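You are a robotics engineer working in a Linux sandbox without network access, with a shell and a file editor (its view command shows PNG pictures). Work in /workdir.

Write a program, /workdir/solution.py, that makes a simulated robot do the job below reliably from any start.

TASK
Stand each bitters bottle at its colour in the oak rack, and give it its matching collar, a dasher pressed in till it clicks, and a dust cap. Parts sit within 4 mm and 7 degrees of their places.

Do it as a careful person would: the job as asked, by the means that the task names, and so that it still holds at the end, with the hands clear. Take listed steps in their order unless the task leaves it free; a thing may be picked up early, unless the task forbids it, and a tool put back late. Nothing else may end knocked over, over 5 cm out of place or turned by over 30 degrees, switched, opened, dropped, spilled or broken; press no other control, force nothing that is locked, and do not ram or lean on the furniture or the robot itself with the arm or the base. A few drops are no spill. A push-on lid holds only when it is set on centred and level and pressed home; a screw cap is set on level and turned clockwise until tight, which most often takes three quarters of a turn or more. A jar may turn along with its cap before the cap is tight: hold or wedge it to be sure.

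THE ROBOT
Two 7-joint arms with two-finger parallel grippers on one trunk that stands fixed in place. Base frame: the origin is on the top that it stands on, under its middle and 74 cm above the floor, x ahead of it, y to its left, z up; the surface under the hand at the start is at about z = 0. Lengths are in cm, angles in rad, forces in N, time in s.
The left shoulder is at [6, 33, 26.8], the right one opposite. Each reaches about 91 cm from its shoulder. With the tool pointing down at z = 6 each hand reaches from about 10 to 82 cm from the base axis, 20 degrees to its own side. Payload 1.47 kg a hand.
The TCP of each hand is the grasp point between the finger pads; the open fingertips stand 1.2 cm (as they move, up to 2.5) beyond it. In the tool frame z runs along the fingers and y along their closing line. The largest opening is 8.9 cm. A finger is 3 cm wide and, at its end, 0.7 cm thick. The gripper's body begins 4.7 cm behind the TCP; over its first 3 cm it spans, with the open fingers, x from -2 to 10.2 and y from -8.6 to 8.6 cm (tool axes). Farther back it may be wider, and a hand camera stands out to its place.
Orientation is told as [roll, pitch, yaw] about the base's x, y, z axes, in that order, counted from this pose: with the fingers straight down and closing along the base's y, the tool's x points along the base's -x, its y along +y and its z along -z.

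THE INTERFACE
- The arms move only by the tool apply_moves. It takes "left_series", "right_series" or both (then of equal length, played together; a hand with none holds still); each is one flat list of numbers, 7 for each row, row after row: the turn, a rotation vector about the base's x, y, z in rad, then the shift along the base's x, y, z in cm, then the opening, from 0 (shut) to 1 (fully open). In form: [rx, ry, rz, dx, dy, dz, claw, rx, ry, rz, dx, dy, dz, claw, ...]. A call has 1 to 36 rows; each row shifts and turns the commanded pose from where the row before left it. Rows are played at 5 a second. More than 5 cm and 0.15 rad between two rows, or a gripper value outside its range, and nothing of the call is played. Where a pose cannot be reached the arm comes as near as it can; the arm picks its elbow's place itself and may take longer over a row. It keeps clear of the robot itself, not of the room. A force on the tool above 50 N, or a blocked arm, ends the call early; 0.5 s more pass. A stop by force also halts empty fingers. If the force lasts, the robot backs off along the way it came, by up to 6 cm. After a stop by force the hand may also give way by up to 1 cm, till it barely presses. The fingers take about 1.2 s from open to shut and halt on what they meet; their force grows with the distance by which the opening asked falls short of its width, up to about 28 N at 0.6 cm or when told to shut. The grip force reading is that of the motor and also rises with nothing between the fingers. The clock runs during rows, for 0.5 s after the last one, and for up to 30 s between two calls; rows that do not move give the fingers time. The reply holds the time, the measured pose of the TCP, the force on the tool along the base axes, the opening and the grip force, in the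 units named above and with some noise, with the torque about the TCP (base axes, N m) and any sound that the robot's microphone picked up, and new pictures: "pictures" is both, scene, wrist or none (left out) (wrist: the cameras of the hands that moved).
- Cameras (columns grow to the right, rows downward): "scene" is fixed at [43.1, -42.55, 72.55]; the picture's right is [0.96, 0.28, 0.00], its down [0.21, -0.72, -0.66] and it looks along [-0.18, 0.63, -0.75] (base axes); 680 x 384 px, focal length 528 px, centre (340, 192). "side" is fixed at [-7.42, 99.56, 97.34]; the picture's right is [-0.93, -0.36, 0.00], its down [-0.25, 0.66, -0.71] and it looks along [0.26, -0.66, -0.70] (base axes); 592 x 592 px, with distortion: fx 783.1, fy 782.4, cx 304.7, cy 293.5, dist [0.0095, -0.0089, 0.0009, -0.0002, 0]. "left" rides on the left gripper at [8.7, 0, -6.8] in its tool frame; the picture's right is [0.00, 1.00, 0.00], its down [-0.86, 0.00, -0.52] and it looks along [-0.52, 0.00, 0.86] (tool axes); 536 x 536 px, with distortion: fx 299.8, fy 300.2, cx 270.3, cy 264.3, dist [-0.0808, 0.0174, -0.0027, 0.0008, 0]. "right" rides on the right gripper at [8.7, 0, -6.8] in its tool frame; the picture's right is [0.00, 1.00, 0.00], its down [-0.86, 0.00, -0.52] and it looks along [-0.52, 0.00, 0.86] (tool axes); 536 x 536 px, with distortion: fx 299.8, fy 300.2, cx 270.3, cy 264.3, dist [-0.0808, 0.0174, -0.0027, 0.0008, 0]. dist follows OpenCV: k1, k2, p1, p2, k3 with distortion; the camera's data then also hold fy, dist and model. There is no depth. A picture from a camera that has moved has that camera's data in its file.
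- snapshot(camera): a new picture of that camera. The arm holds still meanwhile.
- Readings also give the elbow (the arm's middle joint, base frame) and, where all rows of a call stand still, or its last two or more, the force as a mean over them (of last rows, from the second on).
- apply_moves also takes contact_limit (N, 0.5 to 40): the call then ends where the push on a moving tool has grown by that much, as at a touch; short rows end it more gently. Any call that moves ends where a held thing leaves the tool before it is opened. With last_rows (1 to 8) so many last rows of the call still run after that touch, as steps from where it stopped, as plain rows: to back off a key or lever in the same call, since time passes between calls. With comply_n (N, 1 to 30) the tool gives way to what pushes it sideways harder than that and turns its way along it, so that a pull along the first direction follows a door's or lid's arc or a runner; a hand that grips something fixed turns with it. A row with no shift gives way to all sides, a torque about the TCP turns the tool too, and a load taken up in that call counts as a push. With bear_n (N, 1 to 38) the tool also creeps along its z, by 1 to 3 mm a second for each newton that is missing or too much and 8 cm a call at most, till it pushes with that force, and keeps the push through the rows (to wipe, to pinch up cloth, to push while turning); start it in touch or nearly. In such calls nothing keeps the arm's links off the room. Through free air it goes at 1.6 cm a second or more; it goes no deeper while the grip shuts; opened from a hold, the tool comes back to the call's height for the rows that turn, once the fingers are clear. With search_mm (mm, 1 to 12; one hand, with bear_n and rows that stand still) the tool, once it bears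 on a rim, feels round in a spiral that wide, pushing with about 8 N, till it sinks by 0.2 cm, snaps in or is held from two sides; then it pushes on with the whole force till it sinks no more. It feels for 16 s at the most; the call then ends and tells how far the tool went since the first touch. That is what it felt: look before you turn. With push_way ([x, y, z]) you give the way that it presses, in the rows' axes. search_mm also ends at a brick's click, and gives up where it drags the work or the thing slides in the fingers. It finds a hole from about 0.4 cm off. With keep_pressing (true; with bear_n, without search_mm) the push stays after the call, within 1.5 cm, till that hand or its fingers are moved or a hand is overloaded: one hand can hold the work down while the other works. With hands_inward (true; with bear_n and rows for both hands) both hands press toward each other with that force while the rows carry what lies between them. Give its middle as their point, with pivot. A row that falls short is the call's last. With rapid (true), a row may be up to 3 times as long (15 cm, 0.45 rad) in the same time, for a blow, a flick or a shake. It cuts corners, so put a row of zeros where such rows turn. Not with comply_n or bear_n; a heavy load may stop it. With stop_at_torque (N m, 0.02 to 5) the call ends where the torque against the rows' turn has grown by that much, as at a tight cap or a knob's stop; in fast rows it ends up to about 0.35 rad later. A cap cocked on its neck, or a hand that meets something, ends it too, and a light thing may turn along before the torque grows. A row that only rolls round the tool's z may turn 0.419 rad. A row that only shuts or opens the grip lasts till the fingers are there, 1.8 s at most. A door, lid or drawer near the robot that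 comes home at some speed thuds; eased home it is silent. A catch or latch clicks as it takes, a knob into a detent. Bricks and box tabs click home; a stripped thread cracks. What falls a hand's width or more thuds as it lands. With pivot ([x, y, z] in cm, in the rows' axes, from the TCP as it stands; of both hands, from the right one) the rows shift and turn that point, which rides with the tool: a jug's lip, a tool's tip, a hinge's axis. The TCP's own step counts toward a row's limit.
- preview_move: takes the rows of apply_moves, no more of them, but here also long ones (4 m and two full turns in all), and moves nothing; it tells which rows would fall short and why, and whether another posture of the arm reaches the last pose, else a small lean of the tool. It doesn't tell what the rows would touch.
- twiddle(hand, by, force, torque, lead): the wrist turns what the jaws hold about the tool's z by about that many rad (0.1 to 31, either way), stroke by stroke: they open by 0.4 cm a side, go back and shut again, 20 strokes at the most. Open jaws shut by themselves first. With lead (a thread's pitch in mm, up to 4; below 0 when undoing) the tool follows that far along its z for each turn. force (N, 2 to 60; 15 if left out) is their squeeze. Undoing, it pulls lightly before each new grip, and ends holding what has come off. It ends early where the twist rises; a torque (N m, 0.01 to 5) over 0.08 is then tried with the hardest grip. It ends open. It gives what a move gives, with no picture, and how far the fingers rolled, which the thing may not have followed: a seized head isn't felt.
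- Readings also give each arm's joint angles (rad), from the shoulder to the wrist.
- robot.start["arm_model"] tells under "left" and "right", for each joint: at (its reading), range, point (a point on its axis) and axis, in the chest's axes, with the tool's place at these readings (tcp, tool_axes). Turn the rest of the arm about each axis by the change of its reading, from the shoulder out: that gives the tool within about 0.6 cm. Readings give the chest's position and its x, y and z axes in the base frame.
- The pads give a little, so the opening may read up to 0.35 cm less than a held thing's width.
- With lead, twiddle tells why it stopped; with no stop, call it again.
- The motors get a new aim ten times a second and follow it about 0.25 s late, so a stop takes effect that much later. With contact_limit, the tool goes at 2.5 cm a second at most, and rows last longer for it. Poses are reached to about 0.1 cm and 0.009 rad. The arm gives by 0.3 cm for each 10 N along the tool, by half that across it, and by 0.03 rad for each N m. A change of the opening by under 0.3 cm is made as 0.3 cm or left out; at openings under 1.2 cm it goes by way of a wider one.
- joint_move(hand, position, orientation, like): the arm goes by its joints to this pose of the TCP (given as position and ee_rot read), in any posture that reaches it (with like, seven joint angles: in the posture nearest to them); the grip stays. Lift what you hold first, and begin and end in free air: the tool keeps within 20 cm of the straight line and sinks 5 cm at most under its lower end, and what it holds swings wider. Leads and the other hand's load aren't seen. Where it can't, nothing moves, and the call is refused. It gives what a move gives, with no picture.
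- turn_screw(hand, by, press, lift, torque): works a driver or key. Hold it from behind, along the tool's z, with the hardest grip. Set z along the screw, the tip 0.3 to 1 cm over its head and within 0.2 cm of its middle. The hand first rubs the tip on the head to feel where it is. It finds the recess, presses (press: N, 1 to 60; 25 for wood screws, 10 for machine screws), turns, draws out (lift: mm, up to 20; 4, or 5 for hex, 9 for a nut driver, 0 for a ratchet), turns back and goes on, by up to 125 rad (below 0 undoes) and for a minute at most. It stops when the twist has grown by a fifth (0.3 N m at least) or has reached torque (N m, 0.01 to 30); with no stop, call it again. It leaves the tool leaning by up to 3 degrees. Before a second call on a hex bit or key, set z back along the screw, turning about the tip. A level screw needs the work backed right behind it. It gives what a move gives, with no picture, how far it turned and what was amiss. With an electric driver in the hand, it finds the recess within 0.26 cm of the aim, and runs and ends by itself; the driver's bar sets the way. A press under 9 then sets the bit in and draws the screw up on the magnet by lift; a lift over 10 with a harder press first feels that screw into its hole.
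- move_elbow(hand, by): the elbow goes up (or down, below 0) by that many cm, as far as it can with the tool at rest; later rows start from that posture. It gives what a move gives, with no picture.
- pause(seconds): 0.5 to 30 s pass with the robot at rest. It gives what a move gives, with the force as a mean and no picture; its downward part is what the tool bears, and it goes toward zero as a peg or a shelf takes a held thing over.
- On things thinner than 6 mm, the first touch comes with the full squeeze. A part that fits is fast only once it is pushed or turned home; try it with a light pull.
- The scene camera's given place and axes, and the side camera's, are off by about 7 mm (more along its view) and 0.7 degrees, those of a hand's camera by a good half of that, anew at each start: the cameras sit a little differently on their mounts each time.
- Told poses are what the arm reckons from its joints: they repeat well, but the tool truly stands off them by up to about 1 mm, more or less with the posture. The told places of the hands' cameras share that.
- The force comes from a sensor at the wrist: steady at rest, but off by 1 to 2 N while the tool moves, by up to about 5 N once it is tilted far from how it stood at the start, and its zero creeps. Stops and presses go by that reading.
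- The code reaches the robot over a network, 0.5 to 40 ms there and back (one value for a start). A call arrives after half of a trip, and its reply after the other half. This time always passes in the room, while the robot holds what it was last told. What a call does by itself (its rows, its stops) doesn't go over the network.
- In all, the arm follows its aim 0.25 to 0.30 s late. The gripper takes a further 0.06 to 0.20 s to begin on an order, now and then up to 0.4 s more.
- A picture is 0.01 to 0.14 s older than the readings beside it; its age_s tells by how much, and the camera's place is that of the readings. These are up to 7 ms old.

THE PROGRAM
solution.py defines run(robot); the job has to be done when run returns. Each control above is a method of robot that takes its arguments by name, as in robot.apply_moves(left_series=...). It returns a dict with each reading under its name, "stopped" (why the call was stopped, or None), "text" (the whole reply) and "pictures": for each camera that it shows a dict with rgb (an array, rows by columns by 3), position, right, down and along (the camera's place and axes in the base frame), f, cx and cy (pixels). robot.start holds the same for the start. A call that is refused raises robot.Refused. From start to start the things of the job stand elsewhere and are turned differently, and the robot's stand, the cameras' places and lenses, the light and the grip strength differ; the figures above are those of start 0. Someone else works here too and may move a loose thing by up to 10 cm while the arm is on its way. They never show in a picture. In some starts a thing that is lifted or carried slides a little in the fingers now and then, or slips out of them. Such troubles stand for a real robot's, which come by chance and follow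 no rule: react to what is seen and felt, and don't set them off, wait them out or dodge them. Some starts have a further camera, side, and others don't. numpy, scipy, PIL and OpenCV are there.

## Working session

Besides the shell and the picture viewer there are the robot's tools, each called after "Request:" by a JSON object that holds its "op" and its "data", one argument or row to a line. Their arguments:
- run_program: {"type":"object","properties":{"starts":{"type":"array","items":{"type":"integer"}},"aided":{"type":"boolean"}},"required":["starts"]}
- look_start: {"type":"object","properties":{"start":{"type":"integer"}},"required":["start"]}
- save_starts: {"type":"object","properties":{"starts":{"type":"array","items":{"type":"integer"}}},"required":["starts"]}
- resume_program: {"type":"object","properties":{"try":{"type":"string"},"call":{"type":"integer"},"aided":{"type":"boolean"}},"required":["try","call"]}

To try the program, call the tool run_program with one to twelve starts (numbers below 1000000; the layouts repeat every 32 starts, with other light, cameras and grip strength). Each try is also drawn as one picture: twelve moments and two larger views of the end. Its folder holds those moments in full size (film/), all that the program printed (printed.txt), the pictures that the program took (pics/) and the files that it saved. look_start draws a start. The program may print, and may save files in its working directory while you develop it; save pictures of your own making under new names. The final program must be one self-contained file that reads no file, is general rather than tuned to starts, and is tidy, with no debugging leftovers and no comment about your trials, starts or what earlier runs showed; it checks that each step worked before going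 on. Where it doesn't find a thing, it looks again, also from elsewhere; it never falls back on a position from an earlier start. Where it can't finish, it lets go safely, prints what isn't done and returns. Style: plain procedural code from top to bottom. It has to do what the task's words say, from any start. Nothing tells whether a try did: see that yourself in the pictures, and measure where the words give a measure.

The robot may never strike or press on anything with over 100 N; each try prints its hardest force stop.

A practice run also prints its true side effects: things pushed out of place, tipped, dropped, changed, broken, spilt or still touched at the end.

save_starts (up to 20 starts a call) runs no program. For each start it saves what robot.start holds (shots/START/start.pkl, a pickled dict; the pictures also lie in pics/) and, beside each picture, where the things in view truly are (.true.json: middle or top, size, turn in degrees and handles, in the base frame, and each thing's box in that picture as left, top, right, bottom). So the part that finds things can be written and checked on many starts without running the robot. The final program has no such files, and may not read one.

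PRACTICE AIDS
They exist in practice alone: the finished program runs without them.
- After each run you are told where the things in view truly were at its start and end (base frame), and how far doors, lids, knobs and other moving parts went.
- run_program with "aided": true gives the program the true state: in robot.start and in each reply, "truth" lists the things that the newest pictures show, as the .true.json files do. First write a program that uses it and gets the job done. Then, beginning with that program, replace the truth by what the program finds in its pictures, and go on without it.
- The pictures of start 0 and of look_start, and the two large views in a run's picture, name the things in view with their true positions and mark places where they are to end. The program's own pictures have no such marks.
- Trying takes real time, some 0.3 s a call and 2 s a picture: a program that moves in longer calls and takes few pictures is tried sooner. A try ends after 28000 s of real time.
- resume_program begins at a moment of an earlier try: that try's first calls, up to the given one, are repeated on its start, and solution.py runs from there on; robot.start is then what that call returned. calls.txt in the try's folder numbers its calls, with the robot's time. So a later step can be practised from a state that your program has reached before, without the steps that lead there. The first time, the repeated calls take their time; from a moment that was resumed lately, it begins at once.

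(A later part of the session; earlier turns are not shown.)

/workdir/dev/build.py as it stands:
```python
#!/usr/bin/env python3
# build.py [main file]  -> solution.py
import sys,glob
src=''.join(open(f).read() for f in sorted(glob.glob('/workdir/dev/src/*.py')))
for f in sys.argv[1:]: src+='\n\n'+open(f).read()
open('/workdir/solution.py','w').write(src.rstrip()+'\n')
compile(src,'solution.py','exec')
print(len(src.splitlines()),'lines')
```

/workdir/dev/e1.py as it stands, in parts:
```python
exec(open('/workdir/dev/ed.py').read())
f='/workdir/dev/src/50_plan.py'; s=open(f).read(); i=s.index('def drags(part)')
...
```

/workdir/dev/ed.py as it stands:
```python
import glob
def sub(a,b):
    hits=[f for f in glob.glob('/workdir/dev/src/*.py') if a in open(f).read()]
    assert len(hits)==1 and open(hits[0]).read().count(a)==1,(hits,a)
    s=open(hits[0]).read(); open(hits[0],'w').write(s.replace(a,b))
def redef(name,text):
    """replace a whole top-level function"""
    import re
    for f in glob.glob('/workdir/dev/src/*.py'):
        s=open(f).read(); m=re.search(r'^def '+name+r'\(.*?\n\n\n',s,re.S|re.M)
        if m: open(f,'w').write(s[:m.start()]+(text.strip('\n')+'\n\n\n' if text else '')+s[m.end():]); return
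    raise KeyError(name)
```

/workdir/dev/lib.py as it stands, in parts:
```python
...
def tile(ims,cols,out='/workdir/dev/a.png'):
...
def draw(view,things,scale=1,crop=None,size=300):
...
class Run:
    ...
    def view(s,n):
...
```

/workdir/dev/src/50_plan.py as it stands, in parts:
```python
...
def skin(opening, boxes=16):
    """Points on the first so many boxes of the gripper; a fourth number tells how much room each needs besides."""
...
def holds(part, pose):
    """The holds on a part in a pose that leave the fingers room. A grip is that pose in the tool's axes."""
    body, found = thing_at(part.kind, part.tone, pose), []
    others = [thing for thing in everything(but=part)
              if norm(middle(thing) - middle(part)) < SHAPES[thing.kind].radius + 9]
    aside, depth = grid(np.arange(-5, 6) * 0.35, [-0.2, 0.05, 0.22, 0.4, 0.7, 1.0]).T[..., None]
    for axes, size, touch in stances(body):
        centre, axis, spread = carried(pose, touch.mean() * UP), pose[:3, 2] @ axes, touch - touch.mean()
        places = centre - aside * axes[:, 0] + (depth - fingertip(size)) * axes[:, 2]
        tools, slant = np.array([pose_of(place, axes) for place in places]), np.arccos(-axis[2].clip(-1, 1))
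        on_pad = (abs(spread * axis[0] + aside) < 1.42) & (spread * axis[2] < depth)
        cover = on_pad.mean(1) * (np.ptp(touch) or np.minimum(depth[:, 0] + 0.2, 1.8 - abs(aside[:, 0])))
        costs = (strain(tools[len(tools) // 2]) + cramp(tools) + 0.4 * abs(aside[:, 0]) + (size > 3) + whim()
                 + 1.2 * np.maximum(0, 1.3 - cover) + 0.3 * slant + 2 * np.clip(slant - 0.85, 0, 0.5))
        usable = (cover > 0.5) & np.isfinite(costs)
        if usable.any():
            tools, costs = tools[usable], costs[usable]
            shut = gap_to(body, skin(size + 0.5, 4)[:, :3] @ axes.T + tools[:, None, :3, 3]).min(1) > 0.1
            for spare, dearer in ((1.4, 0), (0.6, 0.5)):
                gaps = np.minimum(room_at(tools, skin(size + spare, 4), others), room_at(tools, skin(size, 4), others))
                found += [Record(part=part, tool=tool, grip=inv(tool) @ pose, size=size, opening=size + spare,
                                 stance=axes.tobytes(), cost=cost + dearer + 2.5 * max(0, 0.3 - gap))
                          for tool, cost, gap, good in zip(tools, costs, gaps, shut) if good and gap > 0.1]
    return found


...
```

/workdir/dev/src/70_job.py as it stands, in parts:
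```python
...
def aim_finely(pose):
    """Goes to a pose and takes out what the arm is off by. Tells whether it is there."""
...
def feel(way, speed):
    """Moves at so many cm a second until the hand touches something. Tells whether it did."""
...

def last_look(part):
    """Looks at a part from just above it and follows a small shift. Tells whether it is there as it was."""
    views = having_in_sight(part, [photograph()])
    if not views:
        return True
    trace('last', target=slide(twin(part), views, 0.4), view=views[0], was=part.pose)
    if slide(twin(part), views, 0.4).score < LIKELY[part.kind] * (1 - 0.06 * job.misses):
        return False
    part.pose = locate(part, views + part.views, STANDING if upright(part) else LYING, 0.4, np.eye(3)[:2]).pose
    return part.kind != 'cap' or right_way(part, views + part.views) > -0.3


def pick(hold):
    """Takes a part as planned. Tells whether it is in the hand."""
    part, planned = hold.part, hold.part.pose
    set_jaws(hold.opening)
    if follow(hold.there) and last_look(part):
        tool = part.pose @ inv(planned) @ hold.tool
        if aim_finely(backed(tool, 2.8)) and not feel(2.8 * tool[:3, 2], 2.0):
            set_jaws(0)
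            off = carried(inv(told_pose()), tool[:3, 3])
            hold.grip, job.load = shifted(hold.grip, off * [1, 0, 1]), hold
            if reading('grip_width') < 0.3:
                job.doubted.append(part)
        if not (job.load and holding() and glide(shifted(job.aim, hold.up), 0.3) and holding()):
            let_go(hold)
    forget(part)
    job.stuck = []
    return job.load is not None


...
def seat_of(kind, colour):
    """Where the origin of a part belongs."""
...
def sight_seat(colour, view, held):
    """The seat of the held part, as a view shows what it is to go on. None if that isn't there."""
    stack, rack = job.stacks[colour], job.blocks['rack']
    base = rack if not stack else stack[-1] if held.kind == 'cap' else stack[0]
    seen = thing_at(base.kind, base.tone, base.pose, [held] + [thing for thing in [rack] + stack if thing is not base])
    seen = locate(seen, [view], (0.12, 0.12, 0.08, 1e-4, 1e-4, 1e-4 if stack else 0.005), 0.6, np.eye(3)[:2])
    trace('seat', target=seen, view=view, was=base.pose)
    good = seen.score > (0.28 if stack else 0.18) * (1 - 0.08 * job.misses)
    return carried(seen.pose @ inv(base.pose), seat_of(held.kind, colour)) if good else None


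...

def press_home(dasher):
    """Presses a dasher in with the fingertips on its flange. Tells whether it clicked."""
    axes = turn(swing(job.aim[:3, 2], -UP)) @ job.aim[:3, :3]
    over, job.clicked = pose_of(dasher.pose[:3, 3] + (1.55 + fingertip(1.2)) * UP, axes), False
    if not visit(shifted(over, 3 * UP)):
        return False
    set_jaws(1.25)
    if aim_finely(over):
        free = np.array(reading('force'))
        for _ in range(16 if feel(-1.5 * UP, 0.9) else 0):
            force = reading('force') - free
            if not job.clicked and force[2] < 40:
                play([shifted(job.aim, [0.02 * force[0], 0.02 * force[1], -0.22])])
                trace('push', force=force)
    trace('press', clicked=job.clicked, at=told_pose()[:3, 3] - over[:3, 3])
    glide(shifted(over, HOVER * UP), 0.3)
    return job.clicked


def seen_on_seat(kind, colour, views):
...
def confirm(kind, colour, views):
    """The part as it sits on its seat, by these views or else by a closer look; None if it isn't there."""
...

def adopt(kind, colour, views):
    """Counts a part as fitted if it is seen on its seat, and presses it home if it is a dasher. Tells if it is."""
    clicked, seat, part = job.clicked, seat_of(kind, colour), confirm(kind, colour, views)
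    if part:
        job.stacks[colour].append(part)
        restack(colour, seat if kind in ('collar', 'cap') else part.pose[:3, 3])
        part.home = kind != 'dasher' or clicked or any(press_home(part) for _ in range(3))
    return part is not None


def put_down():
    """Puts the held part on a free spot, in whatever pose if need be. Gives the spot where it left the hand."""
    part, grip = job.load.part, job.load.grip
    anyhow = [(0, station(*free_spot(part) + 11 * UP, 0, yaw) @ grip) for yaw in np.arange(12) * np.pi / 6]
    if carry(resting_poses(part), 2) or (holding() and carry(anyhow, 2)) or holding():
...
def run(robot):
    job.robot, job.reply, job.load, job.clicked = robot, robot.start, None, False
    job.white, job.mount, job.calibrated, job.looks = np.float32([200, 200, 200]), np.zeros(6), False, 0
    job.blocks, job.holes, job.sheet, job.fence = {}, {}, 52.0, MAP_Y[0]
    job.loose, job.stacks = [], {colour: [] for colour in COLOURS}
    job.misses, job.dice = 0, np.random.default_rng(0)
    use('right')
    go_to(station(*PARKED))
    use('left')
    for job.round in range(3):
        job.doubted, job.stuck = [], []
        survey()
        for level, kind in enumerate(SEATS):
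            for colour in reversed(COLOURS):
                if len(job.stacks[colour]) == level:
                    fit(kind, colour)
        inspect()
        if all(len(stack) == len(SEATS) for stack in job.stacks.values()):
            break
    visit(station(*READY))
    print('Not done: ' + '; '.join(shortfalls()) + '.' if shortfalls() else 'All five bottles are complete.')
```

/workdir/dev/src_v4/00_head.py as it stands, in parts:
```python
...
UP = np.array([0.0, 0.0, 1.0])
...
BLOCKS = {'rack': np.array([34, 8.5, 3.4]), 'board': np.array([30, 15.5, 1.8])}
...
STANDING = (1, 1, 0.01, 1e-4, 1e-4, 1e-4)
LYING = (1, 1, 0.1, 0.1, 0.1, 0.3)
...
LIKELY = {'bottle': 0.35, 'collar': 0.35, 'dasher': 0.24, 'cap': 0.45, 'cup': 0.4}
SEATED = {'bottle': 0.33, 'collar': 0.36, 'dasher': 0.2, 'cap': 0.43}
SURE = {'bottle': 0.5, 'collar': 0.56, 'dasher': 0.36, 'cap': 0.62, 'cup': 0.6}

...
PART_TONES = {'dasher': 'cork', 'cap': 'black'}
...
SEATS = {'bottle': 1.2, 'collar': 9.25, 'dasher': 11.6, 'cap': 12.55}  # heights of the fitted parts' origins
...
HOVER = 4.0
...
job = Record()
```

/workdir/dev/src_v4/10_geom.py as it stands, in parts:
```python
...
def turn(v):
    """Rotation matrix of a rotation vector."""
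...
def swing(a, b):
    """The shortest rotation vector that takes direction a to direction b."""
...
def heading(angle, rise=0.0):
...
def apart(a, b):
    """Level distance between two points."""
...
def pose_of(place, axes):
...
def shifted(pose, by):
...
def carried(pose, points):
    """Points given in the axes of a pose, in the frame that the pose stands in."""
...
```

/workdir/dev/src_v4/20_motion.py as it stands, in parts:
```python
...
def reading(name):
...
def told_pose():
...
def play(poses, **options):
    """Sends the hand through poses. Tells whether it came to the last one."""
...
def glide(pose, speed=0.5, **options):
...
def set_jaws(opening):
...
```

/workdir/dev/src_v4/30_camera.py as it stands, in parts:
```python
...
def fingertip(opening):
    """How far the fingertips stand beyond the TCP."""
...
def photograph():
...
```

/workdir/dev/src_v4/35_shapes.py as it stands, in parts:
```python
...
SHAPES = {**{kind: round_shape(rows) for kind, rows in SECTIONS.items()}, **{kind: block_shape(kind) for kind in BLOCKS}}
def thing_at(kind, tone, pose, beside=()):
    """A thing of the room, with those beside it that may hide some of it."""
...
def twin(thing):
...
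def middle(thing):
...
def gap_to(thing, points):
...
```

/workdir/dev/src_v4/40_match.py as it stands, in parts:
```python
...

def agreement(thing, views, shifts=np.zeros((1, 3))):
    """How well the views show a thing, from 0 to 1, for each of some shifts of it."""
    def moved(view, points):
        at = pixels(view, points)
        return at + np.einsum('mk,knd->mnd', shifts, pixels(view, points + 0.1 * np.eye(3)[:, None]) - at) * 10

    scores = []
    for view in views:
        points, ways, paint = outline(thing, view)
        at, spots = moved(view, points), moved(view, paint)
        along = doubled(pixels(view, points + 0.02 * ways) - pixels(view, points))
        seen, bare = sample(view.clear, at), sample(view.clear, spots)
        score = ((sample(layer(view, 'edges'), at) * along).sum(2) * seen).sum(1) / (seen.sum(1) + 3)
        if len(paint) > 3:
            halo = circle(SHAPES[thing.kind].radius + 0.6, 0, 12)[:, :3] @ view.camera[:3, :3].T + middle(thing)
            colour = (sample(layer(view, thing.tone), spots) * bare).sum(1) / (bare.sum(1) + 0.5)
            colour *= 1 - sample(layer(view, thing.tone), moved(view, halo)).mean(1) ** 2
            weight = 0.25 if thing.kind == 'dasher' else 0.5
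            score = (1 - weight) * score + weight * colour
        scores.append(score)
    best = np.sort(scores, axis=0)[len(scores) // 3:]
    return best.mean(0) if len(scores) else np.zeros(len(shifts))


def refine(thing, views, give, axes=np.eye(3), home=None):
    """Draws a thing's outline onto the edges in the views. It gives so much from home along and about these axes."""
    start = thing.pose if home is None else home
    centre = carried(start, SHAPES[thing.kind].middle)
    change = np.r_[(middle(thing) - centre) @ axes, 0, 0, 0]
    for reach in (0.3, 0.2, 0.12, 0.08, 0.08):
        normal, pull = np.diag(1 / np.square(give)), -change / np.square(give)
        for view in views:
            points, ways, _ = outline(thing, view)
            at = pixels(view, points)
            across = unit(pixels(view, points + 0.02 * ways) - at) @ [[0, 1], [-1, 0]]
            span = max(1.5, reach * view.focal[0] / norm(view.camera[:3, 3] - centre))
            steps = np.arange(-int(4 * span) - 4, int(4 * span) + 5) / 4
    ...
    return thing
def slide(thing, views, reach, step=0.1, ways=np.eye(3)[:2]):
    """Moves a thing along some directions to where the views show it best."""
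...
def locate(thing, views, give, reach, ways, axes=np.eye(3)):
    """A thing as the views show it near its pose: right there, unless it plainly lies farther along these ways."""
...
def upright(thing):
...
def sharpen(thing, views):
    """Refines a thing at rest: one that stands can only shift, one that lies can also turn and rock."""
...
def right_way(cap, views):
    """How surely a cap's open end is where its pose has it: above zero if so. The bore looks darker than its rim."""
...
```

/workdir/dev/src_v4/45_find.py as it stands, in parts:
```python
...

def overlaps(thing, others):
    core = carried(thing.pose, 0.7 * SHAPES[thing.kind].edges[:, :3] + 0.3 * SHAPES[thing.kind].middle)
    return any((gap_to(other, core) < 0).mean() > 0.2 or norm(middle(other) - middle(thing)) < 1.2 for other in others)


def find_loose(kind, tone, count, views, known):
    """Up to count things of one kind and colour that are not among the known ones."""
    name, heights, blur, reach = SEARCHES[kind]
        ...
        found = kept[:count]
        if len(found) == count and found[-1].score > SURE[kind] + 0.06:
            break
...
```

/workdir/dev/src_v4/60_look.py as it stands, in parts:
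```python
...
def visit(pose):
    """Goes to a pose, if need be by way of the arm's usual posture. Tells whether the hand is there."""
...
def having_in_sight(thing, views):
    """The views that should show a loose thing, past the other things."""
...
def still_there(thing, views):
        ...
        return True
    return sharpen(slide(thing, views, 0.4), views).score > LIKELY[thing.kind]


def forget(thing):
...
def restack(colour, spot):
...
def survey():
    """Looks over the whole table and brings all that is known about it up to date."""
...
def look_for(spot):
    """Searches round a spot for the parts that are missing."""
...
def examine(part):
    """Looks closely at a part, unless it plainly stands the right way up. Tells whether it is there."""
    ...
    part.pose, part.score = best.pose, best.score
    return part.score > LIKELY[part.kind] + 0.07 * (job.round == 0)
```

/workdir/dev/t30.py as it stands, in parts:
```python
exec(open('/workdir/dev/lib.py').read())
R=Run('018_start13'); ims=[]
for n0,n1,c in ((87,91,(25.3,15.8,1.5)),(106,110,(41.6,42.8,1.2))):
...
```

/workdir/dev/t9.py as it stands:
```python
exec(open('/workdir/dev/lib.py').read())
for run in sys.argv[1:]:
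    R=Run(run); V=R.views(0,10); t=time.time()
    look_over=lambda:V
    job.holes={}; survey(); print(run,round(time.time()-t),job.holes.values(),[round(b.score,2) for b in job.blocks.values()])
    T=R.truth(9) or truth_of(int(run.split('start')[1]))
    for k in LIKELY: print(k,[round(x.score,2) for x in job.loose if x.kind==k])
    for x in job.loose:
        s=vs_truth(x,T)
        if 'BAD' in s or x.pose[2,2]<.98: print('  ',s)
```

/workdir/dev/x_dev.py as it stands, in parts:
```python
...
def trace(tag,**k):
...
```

View /workdir/dev/a.png

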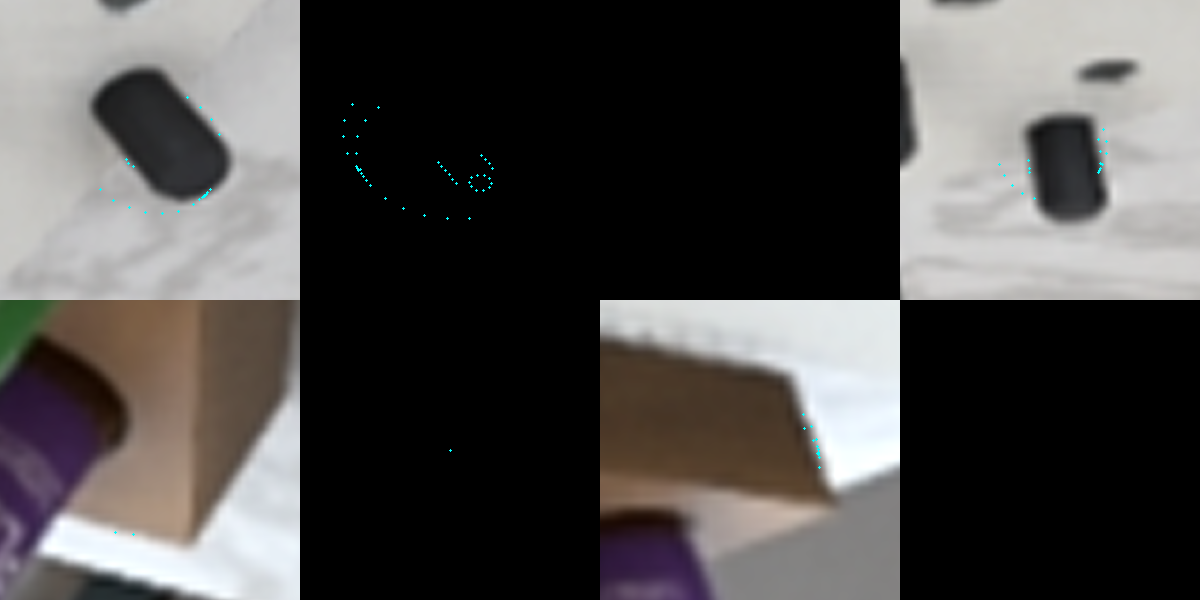

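```bash
cd /workdir/dev; cat > t31.py <<'E'
exec(open('/workdir/dev/lib.py').read())
from collections import defaultdict
src=open('src/40_match.py').read(); i=src.index('def agreement'); j=src.index('def refine')
least=int(sys.argv[1])
exec(src[i:j].replace("(seen.sum(1) + 3)",f"np.maximum(seen.sum(1) + 3, {least})") if '(seen.sum(1) + 3)' in src else '')
P=defaultdict(list); N=defaultdict(list); rng=np.random.default_rng(0)
for run in sorted(glob.glob('/workdir/runs/01[78]_start*')):
    name=run.split('/')[-1]
    if name=='018_start13': continue
    R=Run(name); ev=R.D['ev']
    seats={}
    for e in ev:
        if e[0]=='world': continue
        tag,n,kind,tone,pose,was,beside=e
        v=R.view(n); B=[thing_at(*b) for b in beside]
        if tag=='seat':
            held=B[0]; give=(0.12,0.12,0.08,1e-4,1e-4,1e-4 if kind!='rack' else .005)
            t=locate(thing_at(kind,tone,was,B),[v],give,.6,np.eye(3)[:2]); P['seat',held.kind].append(t.score)
            d=heading(rng.uniform(0,6.3))*rng.uniform(1.5,5)
            BB=[held]+[thing_at(b.kind,b.tone,shifted(b.pose,d)) for b in B[1:]]
            N['seat',held.kind].append(locate(thing_at(kind,tone,shifted(was,d),BB),[v],give,.6,np.eye(3)[:2]).score)
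            # the held part, sought on its seat though it is not there yet
            seat=carried(pose@inv(was),np.r_[middle(held)[:2],SEATS[held.kind]])
            seats[held.kind,round(seat[1]/3)]=1
        elif tag=='sits':
            give=(0.15,0.15,0.05 if kind=='bottle' else .2,.01,.01,1e-4)
            P['sits',kind].append(locate(thing_at(kind,tone,was,B),[v],give,.3,np.eye(3)[:2]).score)
            # next part up, not yet there
            ks=list(SEATS); k=ks.index(kind)
            if k<3:
                nk=ks[k+1]; t=locate(thing_at(nk,PART_TONES.get(nk,tone),pose_of(np.r_[pose[:2,3],SEATS[nk]],np.eye(3)),B+[thing_at(kind,tone,pose)]),[v],(.15,.15,.2,.01,.01,1e-4),.3,np.eye(3)[:2])
                N['sits',nk].append(t.score if norm(t.pose[:3,3]-np.r_[pose[:2,3],SEATS[nk]])<.45 else 0)
        elif tag=='last':
            P['last',kind].append(slide(thing_at(kind,tone,was,B),[v],.4).score)
        R.cache.clear()
for k in sorted(P): print(k,len(P[k]),'pos low',np.sort(P[k])[:6].round(2),'med',np.median(P[k]).round(2),'neg high',np.sort(N[k])[::-1][:5].round(2))
E
(python3 t31.py 0 > o0.txt &  python3 t31.py 28 > o28.txt; wait); cat o0.txt; echo; cat o28.txt
```

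```text
('last', 'bottle') 76 pos low [0.59 0.6  0.6  0.6  0.62 0.62] med 0.71 neg high []
('last', 'cap') 85 pos low [0.39 0.49 0.51 0.54 0.55 0.57] med 0.78 neg high []
('last', 'collar') 78 pos low [0.   0.54 0.55 0.58 0.6  0.71] med 0.77 neg high []
('last', 'dasher') 78 pos low [0.06 0.42 0.42 0.42 0.43 0.44] med 0.52 neg high []
('seat', 'bottle') 75 pos low [0.32 0.47 0.5  0.51 0.52 0.52] med 0.69 neg high [0.29 0.27 0.26 0.25 0.25]
('seat', 'cap') 75 pos low [0.39 0.39 0.43 0.43 0.45 0.46] med 0.59 neg high [0.32 0.3  0.28 0.27 0.24]
('seat', 'collar') 76 pos low [0.27 0.49 0.49 0.5  0.5  0.5 ] med 0.59 neg high [0.39 0.32 0.27 0.25 0.24]
('seat', 'dasher') 76 pos low [0.24 0.39 0.4  0.43 0.44 0.46] med 0.58 neg high [0.45 0.33 0.28 0.28 0.27]
('sits', 'bottle') 75 pos low [0.47 0.48 0.49 0.5  0.51 0.51] med 0.59 neg high []
('sits', 'cap') 156 pos low [0.06 0.38 0.38 0.42 0.43 0.43] med 0.71 neg high [0.24 0.23 0.22 0.19 0.19]
('sits', 'collar') 75 pos low [0.52 0.52 0.62 0.62 0.62 0.64] med 0.71 neg high [0.27 0.18 0.18 0.18 0.17]
('sits', 'dasher') 77 pos low [0.19 0.27 0.31 0.32 0.34 0.36] med 0.65 neg high [0.51 0.51 0.49 0.49 0.25]

('last', 'bottle') 76 pos low [0.59 0.6  0.6  0.6  0.62 0.62] med 0.71 neg high []
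('last', 'cap') 85 pos low [0.39 0.49 0.51 0.54 0.55 0.57] med 0.78 neg high []
('last', 'collar') 78 pos low [0.   0.54 0.55 0.58 0.6  0.71] med 0.77 neg high []
('last', 'dasher') 78 pos low [0.06 0.42 0.42 0.42 0.43 0.44] med 0.52 neg high []
('seat', 'bottle') 75 pos low [0.32 0.47 0.5  0.51 0.52 0.52] med 0.69 neg high [0.29 0.27 0.26 0.25 0.25]
('seat', 'cap') 75 pos low [0.39 0.39 0.43 0.43 0.45 0.46] med 0.59 neg high [0.32 0.3  0.28 0.27 0.24]
('seat', 'collar') 76 pos low [0.27 0.49 0.49 0.5  0.5  0.5 ] med 0.59 neg high [0.39 0.32 0.27 0.25 0.24]
('seat', 'dasher') 76 pos low [0.24 0.39 0.4  0.43 0.44 0.46] med 0.58 neg high [0.45 0.33 0.28 0.28 0.27]
('sits', 'bottle') 75 pos low [0.47 0.48 0.49 0.5  0.51 0.51] med 0.59 neg high []
('sits', 'cap') 156 pos low [0.06 0.38 0.38 0.42 0.43 0.43] med 0.71 neg high [0.24 0.23 0.22 0.19 0.19]
('sits', 'collar') 75 pos low [0.52 0.52 0.62 0.62 0.62 0.64] med 0.71 neg high [0.27 0.18 0.18 0.18 0.17]
('sits', 'dasher') 77 pos low [0.19 0.27 0.31 0.32 0.34 0.36] med 0.65 neg high [0.51 0.51 0.49 0.49 0.25]
```

```bash
cd /workdir/dev; cat > t32.py <<'E'
exec(open('/workdir/dev/lib.py').read())
ims=[]
for run in sorted(glob.glob('/workdir/runs/01[78]_start*')):
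    name=run.split('/')[-1]
    if name=='018_start13': continue
    R=Run(name); ev=R.D['ev']
    for e in ev:
        if e[0]=='world': continue
        tag,n,kind,tone,pose,was,beside=e
        B=[thing_at(*b) for b in beside]
        if tag=='seat' and name[-2:] in('19','t5','12'):
            v=R.view(n); t=thing_at(kind,tone,pose,B); s=agreement(t,[v])[0]
            if s<.33: print(name,n,tag,kind,s); ims.append(draw(v,[t],crop=(middle(t) if kind!='rack' else middle(B[0])-9*UP,7),size=330))
        if tag=='sits' and kind=='collar':
            v=R.view(n); seat=np.r_[pose[:2,3],11.6]
            t=locate(thing_at('dasher','cork',pose_of(seat,np.eye(3)),B+[thing_at(kind,tone,pose)]),[v],(.15,.15,.2,.01,.01,1e-4),.3,np.eye(3)[:2])
            if t.score>.3 and norm(t.pose[:3,3]-seat)<.45: print(name,n,t.score,t.pose[:3,3]-seat); ims.append(draw(v,[t],crop=(middle(t),3),size=330))
        if tag=='sits' and kind=='dasher':
            v=R.view(n); t=thing_at(kind,tone,pose,B); s=agreement(t,[v])[0]
            if s<.2: print(name,n,tag,kind,s); ims.append(draw(v,[t],crop=(middle(t),3),size=330))
        R.cache.clear()
tile(ims[:8],4)
E
python3 t32.py
```

```text
017_start12 23 seat rack 0.3217399159537125
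017_start4 39 0.49216028446556404 [-0.331  0.105 -0.181]
017_start60 39 0.5076173887961941 [-0.338 -0.129 -0.213]
018_start15 39 0.5118892405185698 [-0.231  0.128 -0.136]
018_start19 29 seat bottle 0.2749849886480465
018_start5 59 seat bottle 0.24361053981457703
018_start5 75 sits dasher 0.1890375688216887
018_start92 39 0.48752988656749613 [-0.326 -0.103 -0.129]
```

View /workdir/dev/a.png

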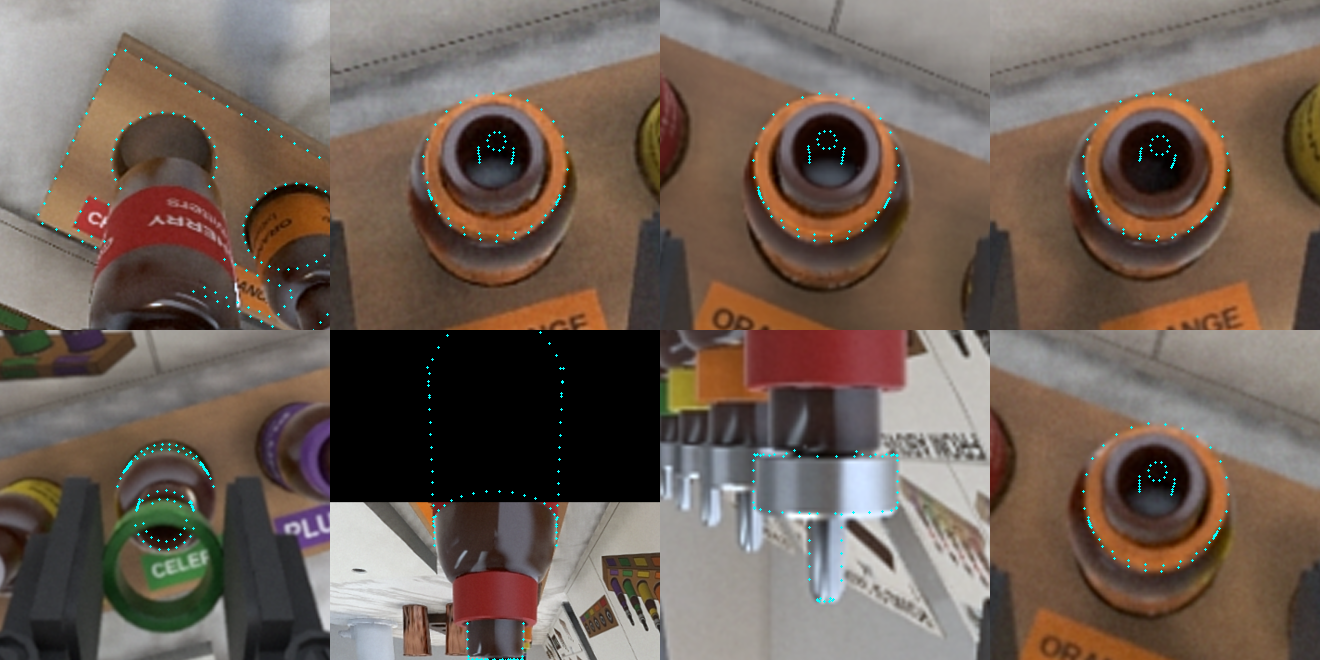

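```bash
cd /workdir/dev; cat > e2.py <<'E'
exec(open('/workdir/dev/ed.py').read())
sub(".sum(1) / (seen.sum(1) + 3)",".sum(1) / np.maximum(seen.sum(1) + 3, 28)")
redef('overlaps','''
def overlaps(thing, others):
    """Whether a thing takes the place of one of the others, or lies right over a part."""
    core = carried(thing.pose, 0.7 * SHAPES[thing.kind].edges[:, :3] + 0.3 * SHAPES[thing.kind].middle)
    return any((gap_to(other, core) < 0).mean() > 0.2
               or other.kind not in BLOCKS and apart(middle(other), middle(thing)) < 1.3 for other in others)
''')
sub("found[-1].score > SURE[kind] + 0.06","found[-1].score > SURE[kind] + 0.12")
sub("""    good = seen.score > (0.28 if stack else 0.18) * (1 - 0.08 * job.misses)
    return carried(seen.pose @ inv(base.pose), seat_of(held.kind, colour)) if good else None""",
"""    good = seen.score > 0.2 - 0.02 * job.misses
    return carried(seen.pose @ inv(base.pose), seat_of(held.kind, colour)) if good else None""")
sub("""            shut = gap_to(body, skin(size + 0.5, 4)[:, :3] @ axes.T + tools[:, None, :3, 3]).min(1) > 0.1
""","""            fingers = skin(size + 0.5, 4)[:, :3] @ axes.T + tools[:, None, :3, 3]
            shut = gap_to(body, fingers).min(1) > 0.1
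            costs += sum(0.6 * np.maximum(0, 1.8 - gap_to(other, fingers).min(1))
                         for other in others if other.kind not in BLOCKS)
""")
redef('press_home','''
def press_home(dasher):
    """Presses a dasher in with the fingertips on its flange, until it clicks. Tells whether they met it."""
    axes = turn(swing(job.aim[:3, 2], -UP)) @ job.aim[:3, :3]
    over = pose_of(dasher.pose[:3, 3] + (1.55 + fingertip(1.2)) * UP, axes)
    if not visit(shifted(over, 3 * UP)):
        return False
    set_jaws(1.25)
    arrived, free = aim_finely(over), np.array(reading('force'))
    met = arrived and feel(-1.25 * UP, 0.9)
    for _ in range(16):
        force = reading('force') - free
        if met and not job.clicked and force[2] < 40:
            play([shifted(job.aim, [0.02 * force[0], 0.02 * force[1], -0.22])])
            trace('push', force=force)
    trace('press', clicked=job.clicked, met=met, at=told_pose()[:3, 3] - over[:3, 3])
    glide(shifted(over, HOVER * UP), 0.3)
    return met
''')
redef('adopt','''
def adopt(kind, colour, views):
    """Counts a part as fitted if it is seen on its seat; a dasher is also felt and pressed home. Tells if it is."""
    seat, part = seat_of(kind, colour), confirm(kind, colour, views)
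    if part is None:
        return False
    job.stacks[colour].append(part)
    restack(colour, seat if kind in ('collar', 'cap') else part.pose[:3, 3])
    presses = [press_home(part) for _ in range(3) if kind == 'dasher' and not job.clicked]
    part.home = kind != 'dasher' or job.clicked
    if not part.home and not any(presses):
        job.stacks[colour].pop()
    return part.home or any(presses)
''')
E
python3 e2.py; grep -h "press " ../runs/01[78]*/trace.txt | awk '{print $NF}' | sed 's/.*,//; s/]//' | sort -n | awk '{a[NR]=$1} END{print a[1],a[int(NR/2)],a[NR]}'; (python3 t9.py 018_start13 018_start7 018_start10 > o0.txt & python3 t9.py 018_start5 018_start15 017_start12 > o28.txt; wait); cat o0.txt o28.txt | grep -v "^\(bottle\|collar\|cap\|cup\)" | sed 's/dict_values.*)])//'
```

```text
-0.6 -0.53 -0.4
018_start13 20  [0.8, 0.81]
dasher [0.53, 0.61, 0.62, 0.47, 0.38]
   dasher cork   [27.87  8.04  1.26] tilt 90 sc 0.47
   dasher cork   [32.08 48.77  1.47] tilt 57 sc 0.38
018_start7 19  [0.85, 0.87]
dasher [0.61, 0.62, 0.58, 0.52, 0.39]
   dasher cork   [28.44 38.41  1.45] tilt 57 sc 0.39
018_start10 21  [0.84, 0.79]
dasher [0.62, 0.6, 0.63, 0.43, 0.38]
   collar orange [38.24 47.43  1.41] tilt 90 sc 0.64 err [-0.06  0.03 -0.09] T90
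   dasher cork   [29.87 12.05  1.31] tilt 91 sc 0.43
   dasher cork   [31.79 48.61  1.49] tilt 56 sc 0.38
018_start5 18  [0.86, 0.85]
dasher [0.63, 0.56, 0.61, 0.4, 0.4]
   dasher cork   [28.79  5.56  1.48] tilt 52 sc 0.40
   dasher cork   [18.26 33.04  1.46] tilt 55 sc 0.40
018_start15 13  [0.83, 0.81]
dasher [0.56, 0.55, 0.54, 0.62, 0.58]
   collar orange [34.84 44.54  1.44] tilt 52 sc 0.73 err [-0.06 -0.06 -0.06] T50
   cap    black  [20.11 41.18  0.8 ] tilt 89 sc 0.76 err [ 0.01 -0.02 -0.  ] T90
017_start12 20  [0.82, 0.86]
dasher [0.55, 0.55, 0.59, 0.58, 0.46]
   collar orange [38.76 39.46  1.38] tilt 91 sc 0.61 err [-0.04 -0.04 -0.02] T90
   dasher cork   [33.05  9.57  1.25] tilt 89 sc 0.46
```

```bash
cd /workdir/dev; cat > e3.py <<'E'
exec(open('/workdir/dev/ed.py').read())
sub("found[-1].score > SURE[kind] + 0.12","found[-1].score > SURE[kind] + 0.06")
sub("'collar': 0.56, 'dasher': 0.36,","'collar': 0.56, 'dasher': 0.45,")
sub("""    return sharpen(slide(thing, views, 0.4), views).score > LIKELY[thing.kind]
""","""    before = middle(thing)
    sharpen(slide(thing, views, 0.4), views)
    if apart(before, middle(thing)) > 0.25:
        thing.views = []
    return thing.score > LIKELY[thing.kind]
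""")
redef('last_look','''
def last_look(part):
    """Looks at a part from just above it and follows a small shift. Tells whether it is there as it was."""
    views = having_in_sight(part, [photograph()])
    if not views:
        return True
    seen = slide(twin(part), views, 0.4)
    trace('last', target=seen, view=views[0], was=part.pose)
    if seen.score < LIKELY[part.kind] * (1 - 0.06 * job.misses):
        return False
    if apart(middle(seen), middle(part)) < 0.3:
        views += part.views
    part.pose = locate(part, views, STANDING if upright(part) else LYING, 0.4, np.eye(3)[:2]).pose
    return part.kind != 'cap' or right_way(part, views) > -0.3
''')
sub("""    return part.score > LIKELY[part.kind] + 0.07 * (job.round == 0)
""","""    return part.score > LIKELY[part.kind] + 0.07 * (job.round == 0)


def doubt(part):
    \"\"\"Strikes off a part that isn't there after all. At its spot, only a sure match counts from now on.\"\"\"
    forget(part)
    job.doubted.append(part)


def check_stock():
    \"\"\"Examines the loose parts, and searches again if one was mistaken, so that none lies unknown in the way.\"\"\"
    for _ in range(2):
        mistaken = [part for part in job.loose if part.kind != 'cup' and not examine(part)]
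        if not mistaken:
            return
        for part in mistaken:
            doubt(part)
        survey()
""")
sub("""            forget(part)
            job.doubted.append(part)
            look_for(middle(part))
""","""            doubt(part)
            look_for(middle(part))
""")
sub("""                job.doubted.append(part)
        if not (job.load""","""                doubt(part)
        if not (job.load""")
sub("""        for level, kind in enumerate(SEATS):
""","""        for level, kind in enumerate(SEATS):
            if kind == 'collar':
                check_stock()
""")
E
python3 e3.py; python3 build.py x_dev.py
```

```text
1607 lines
```

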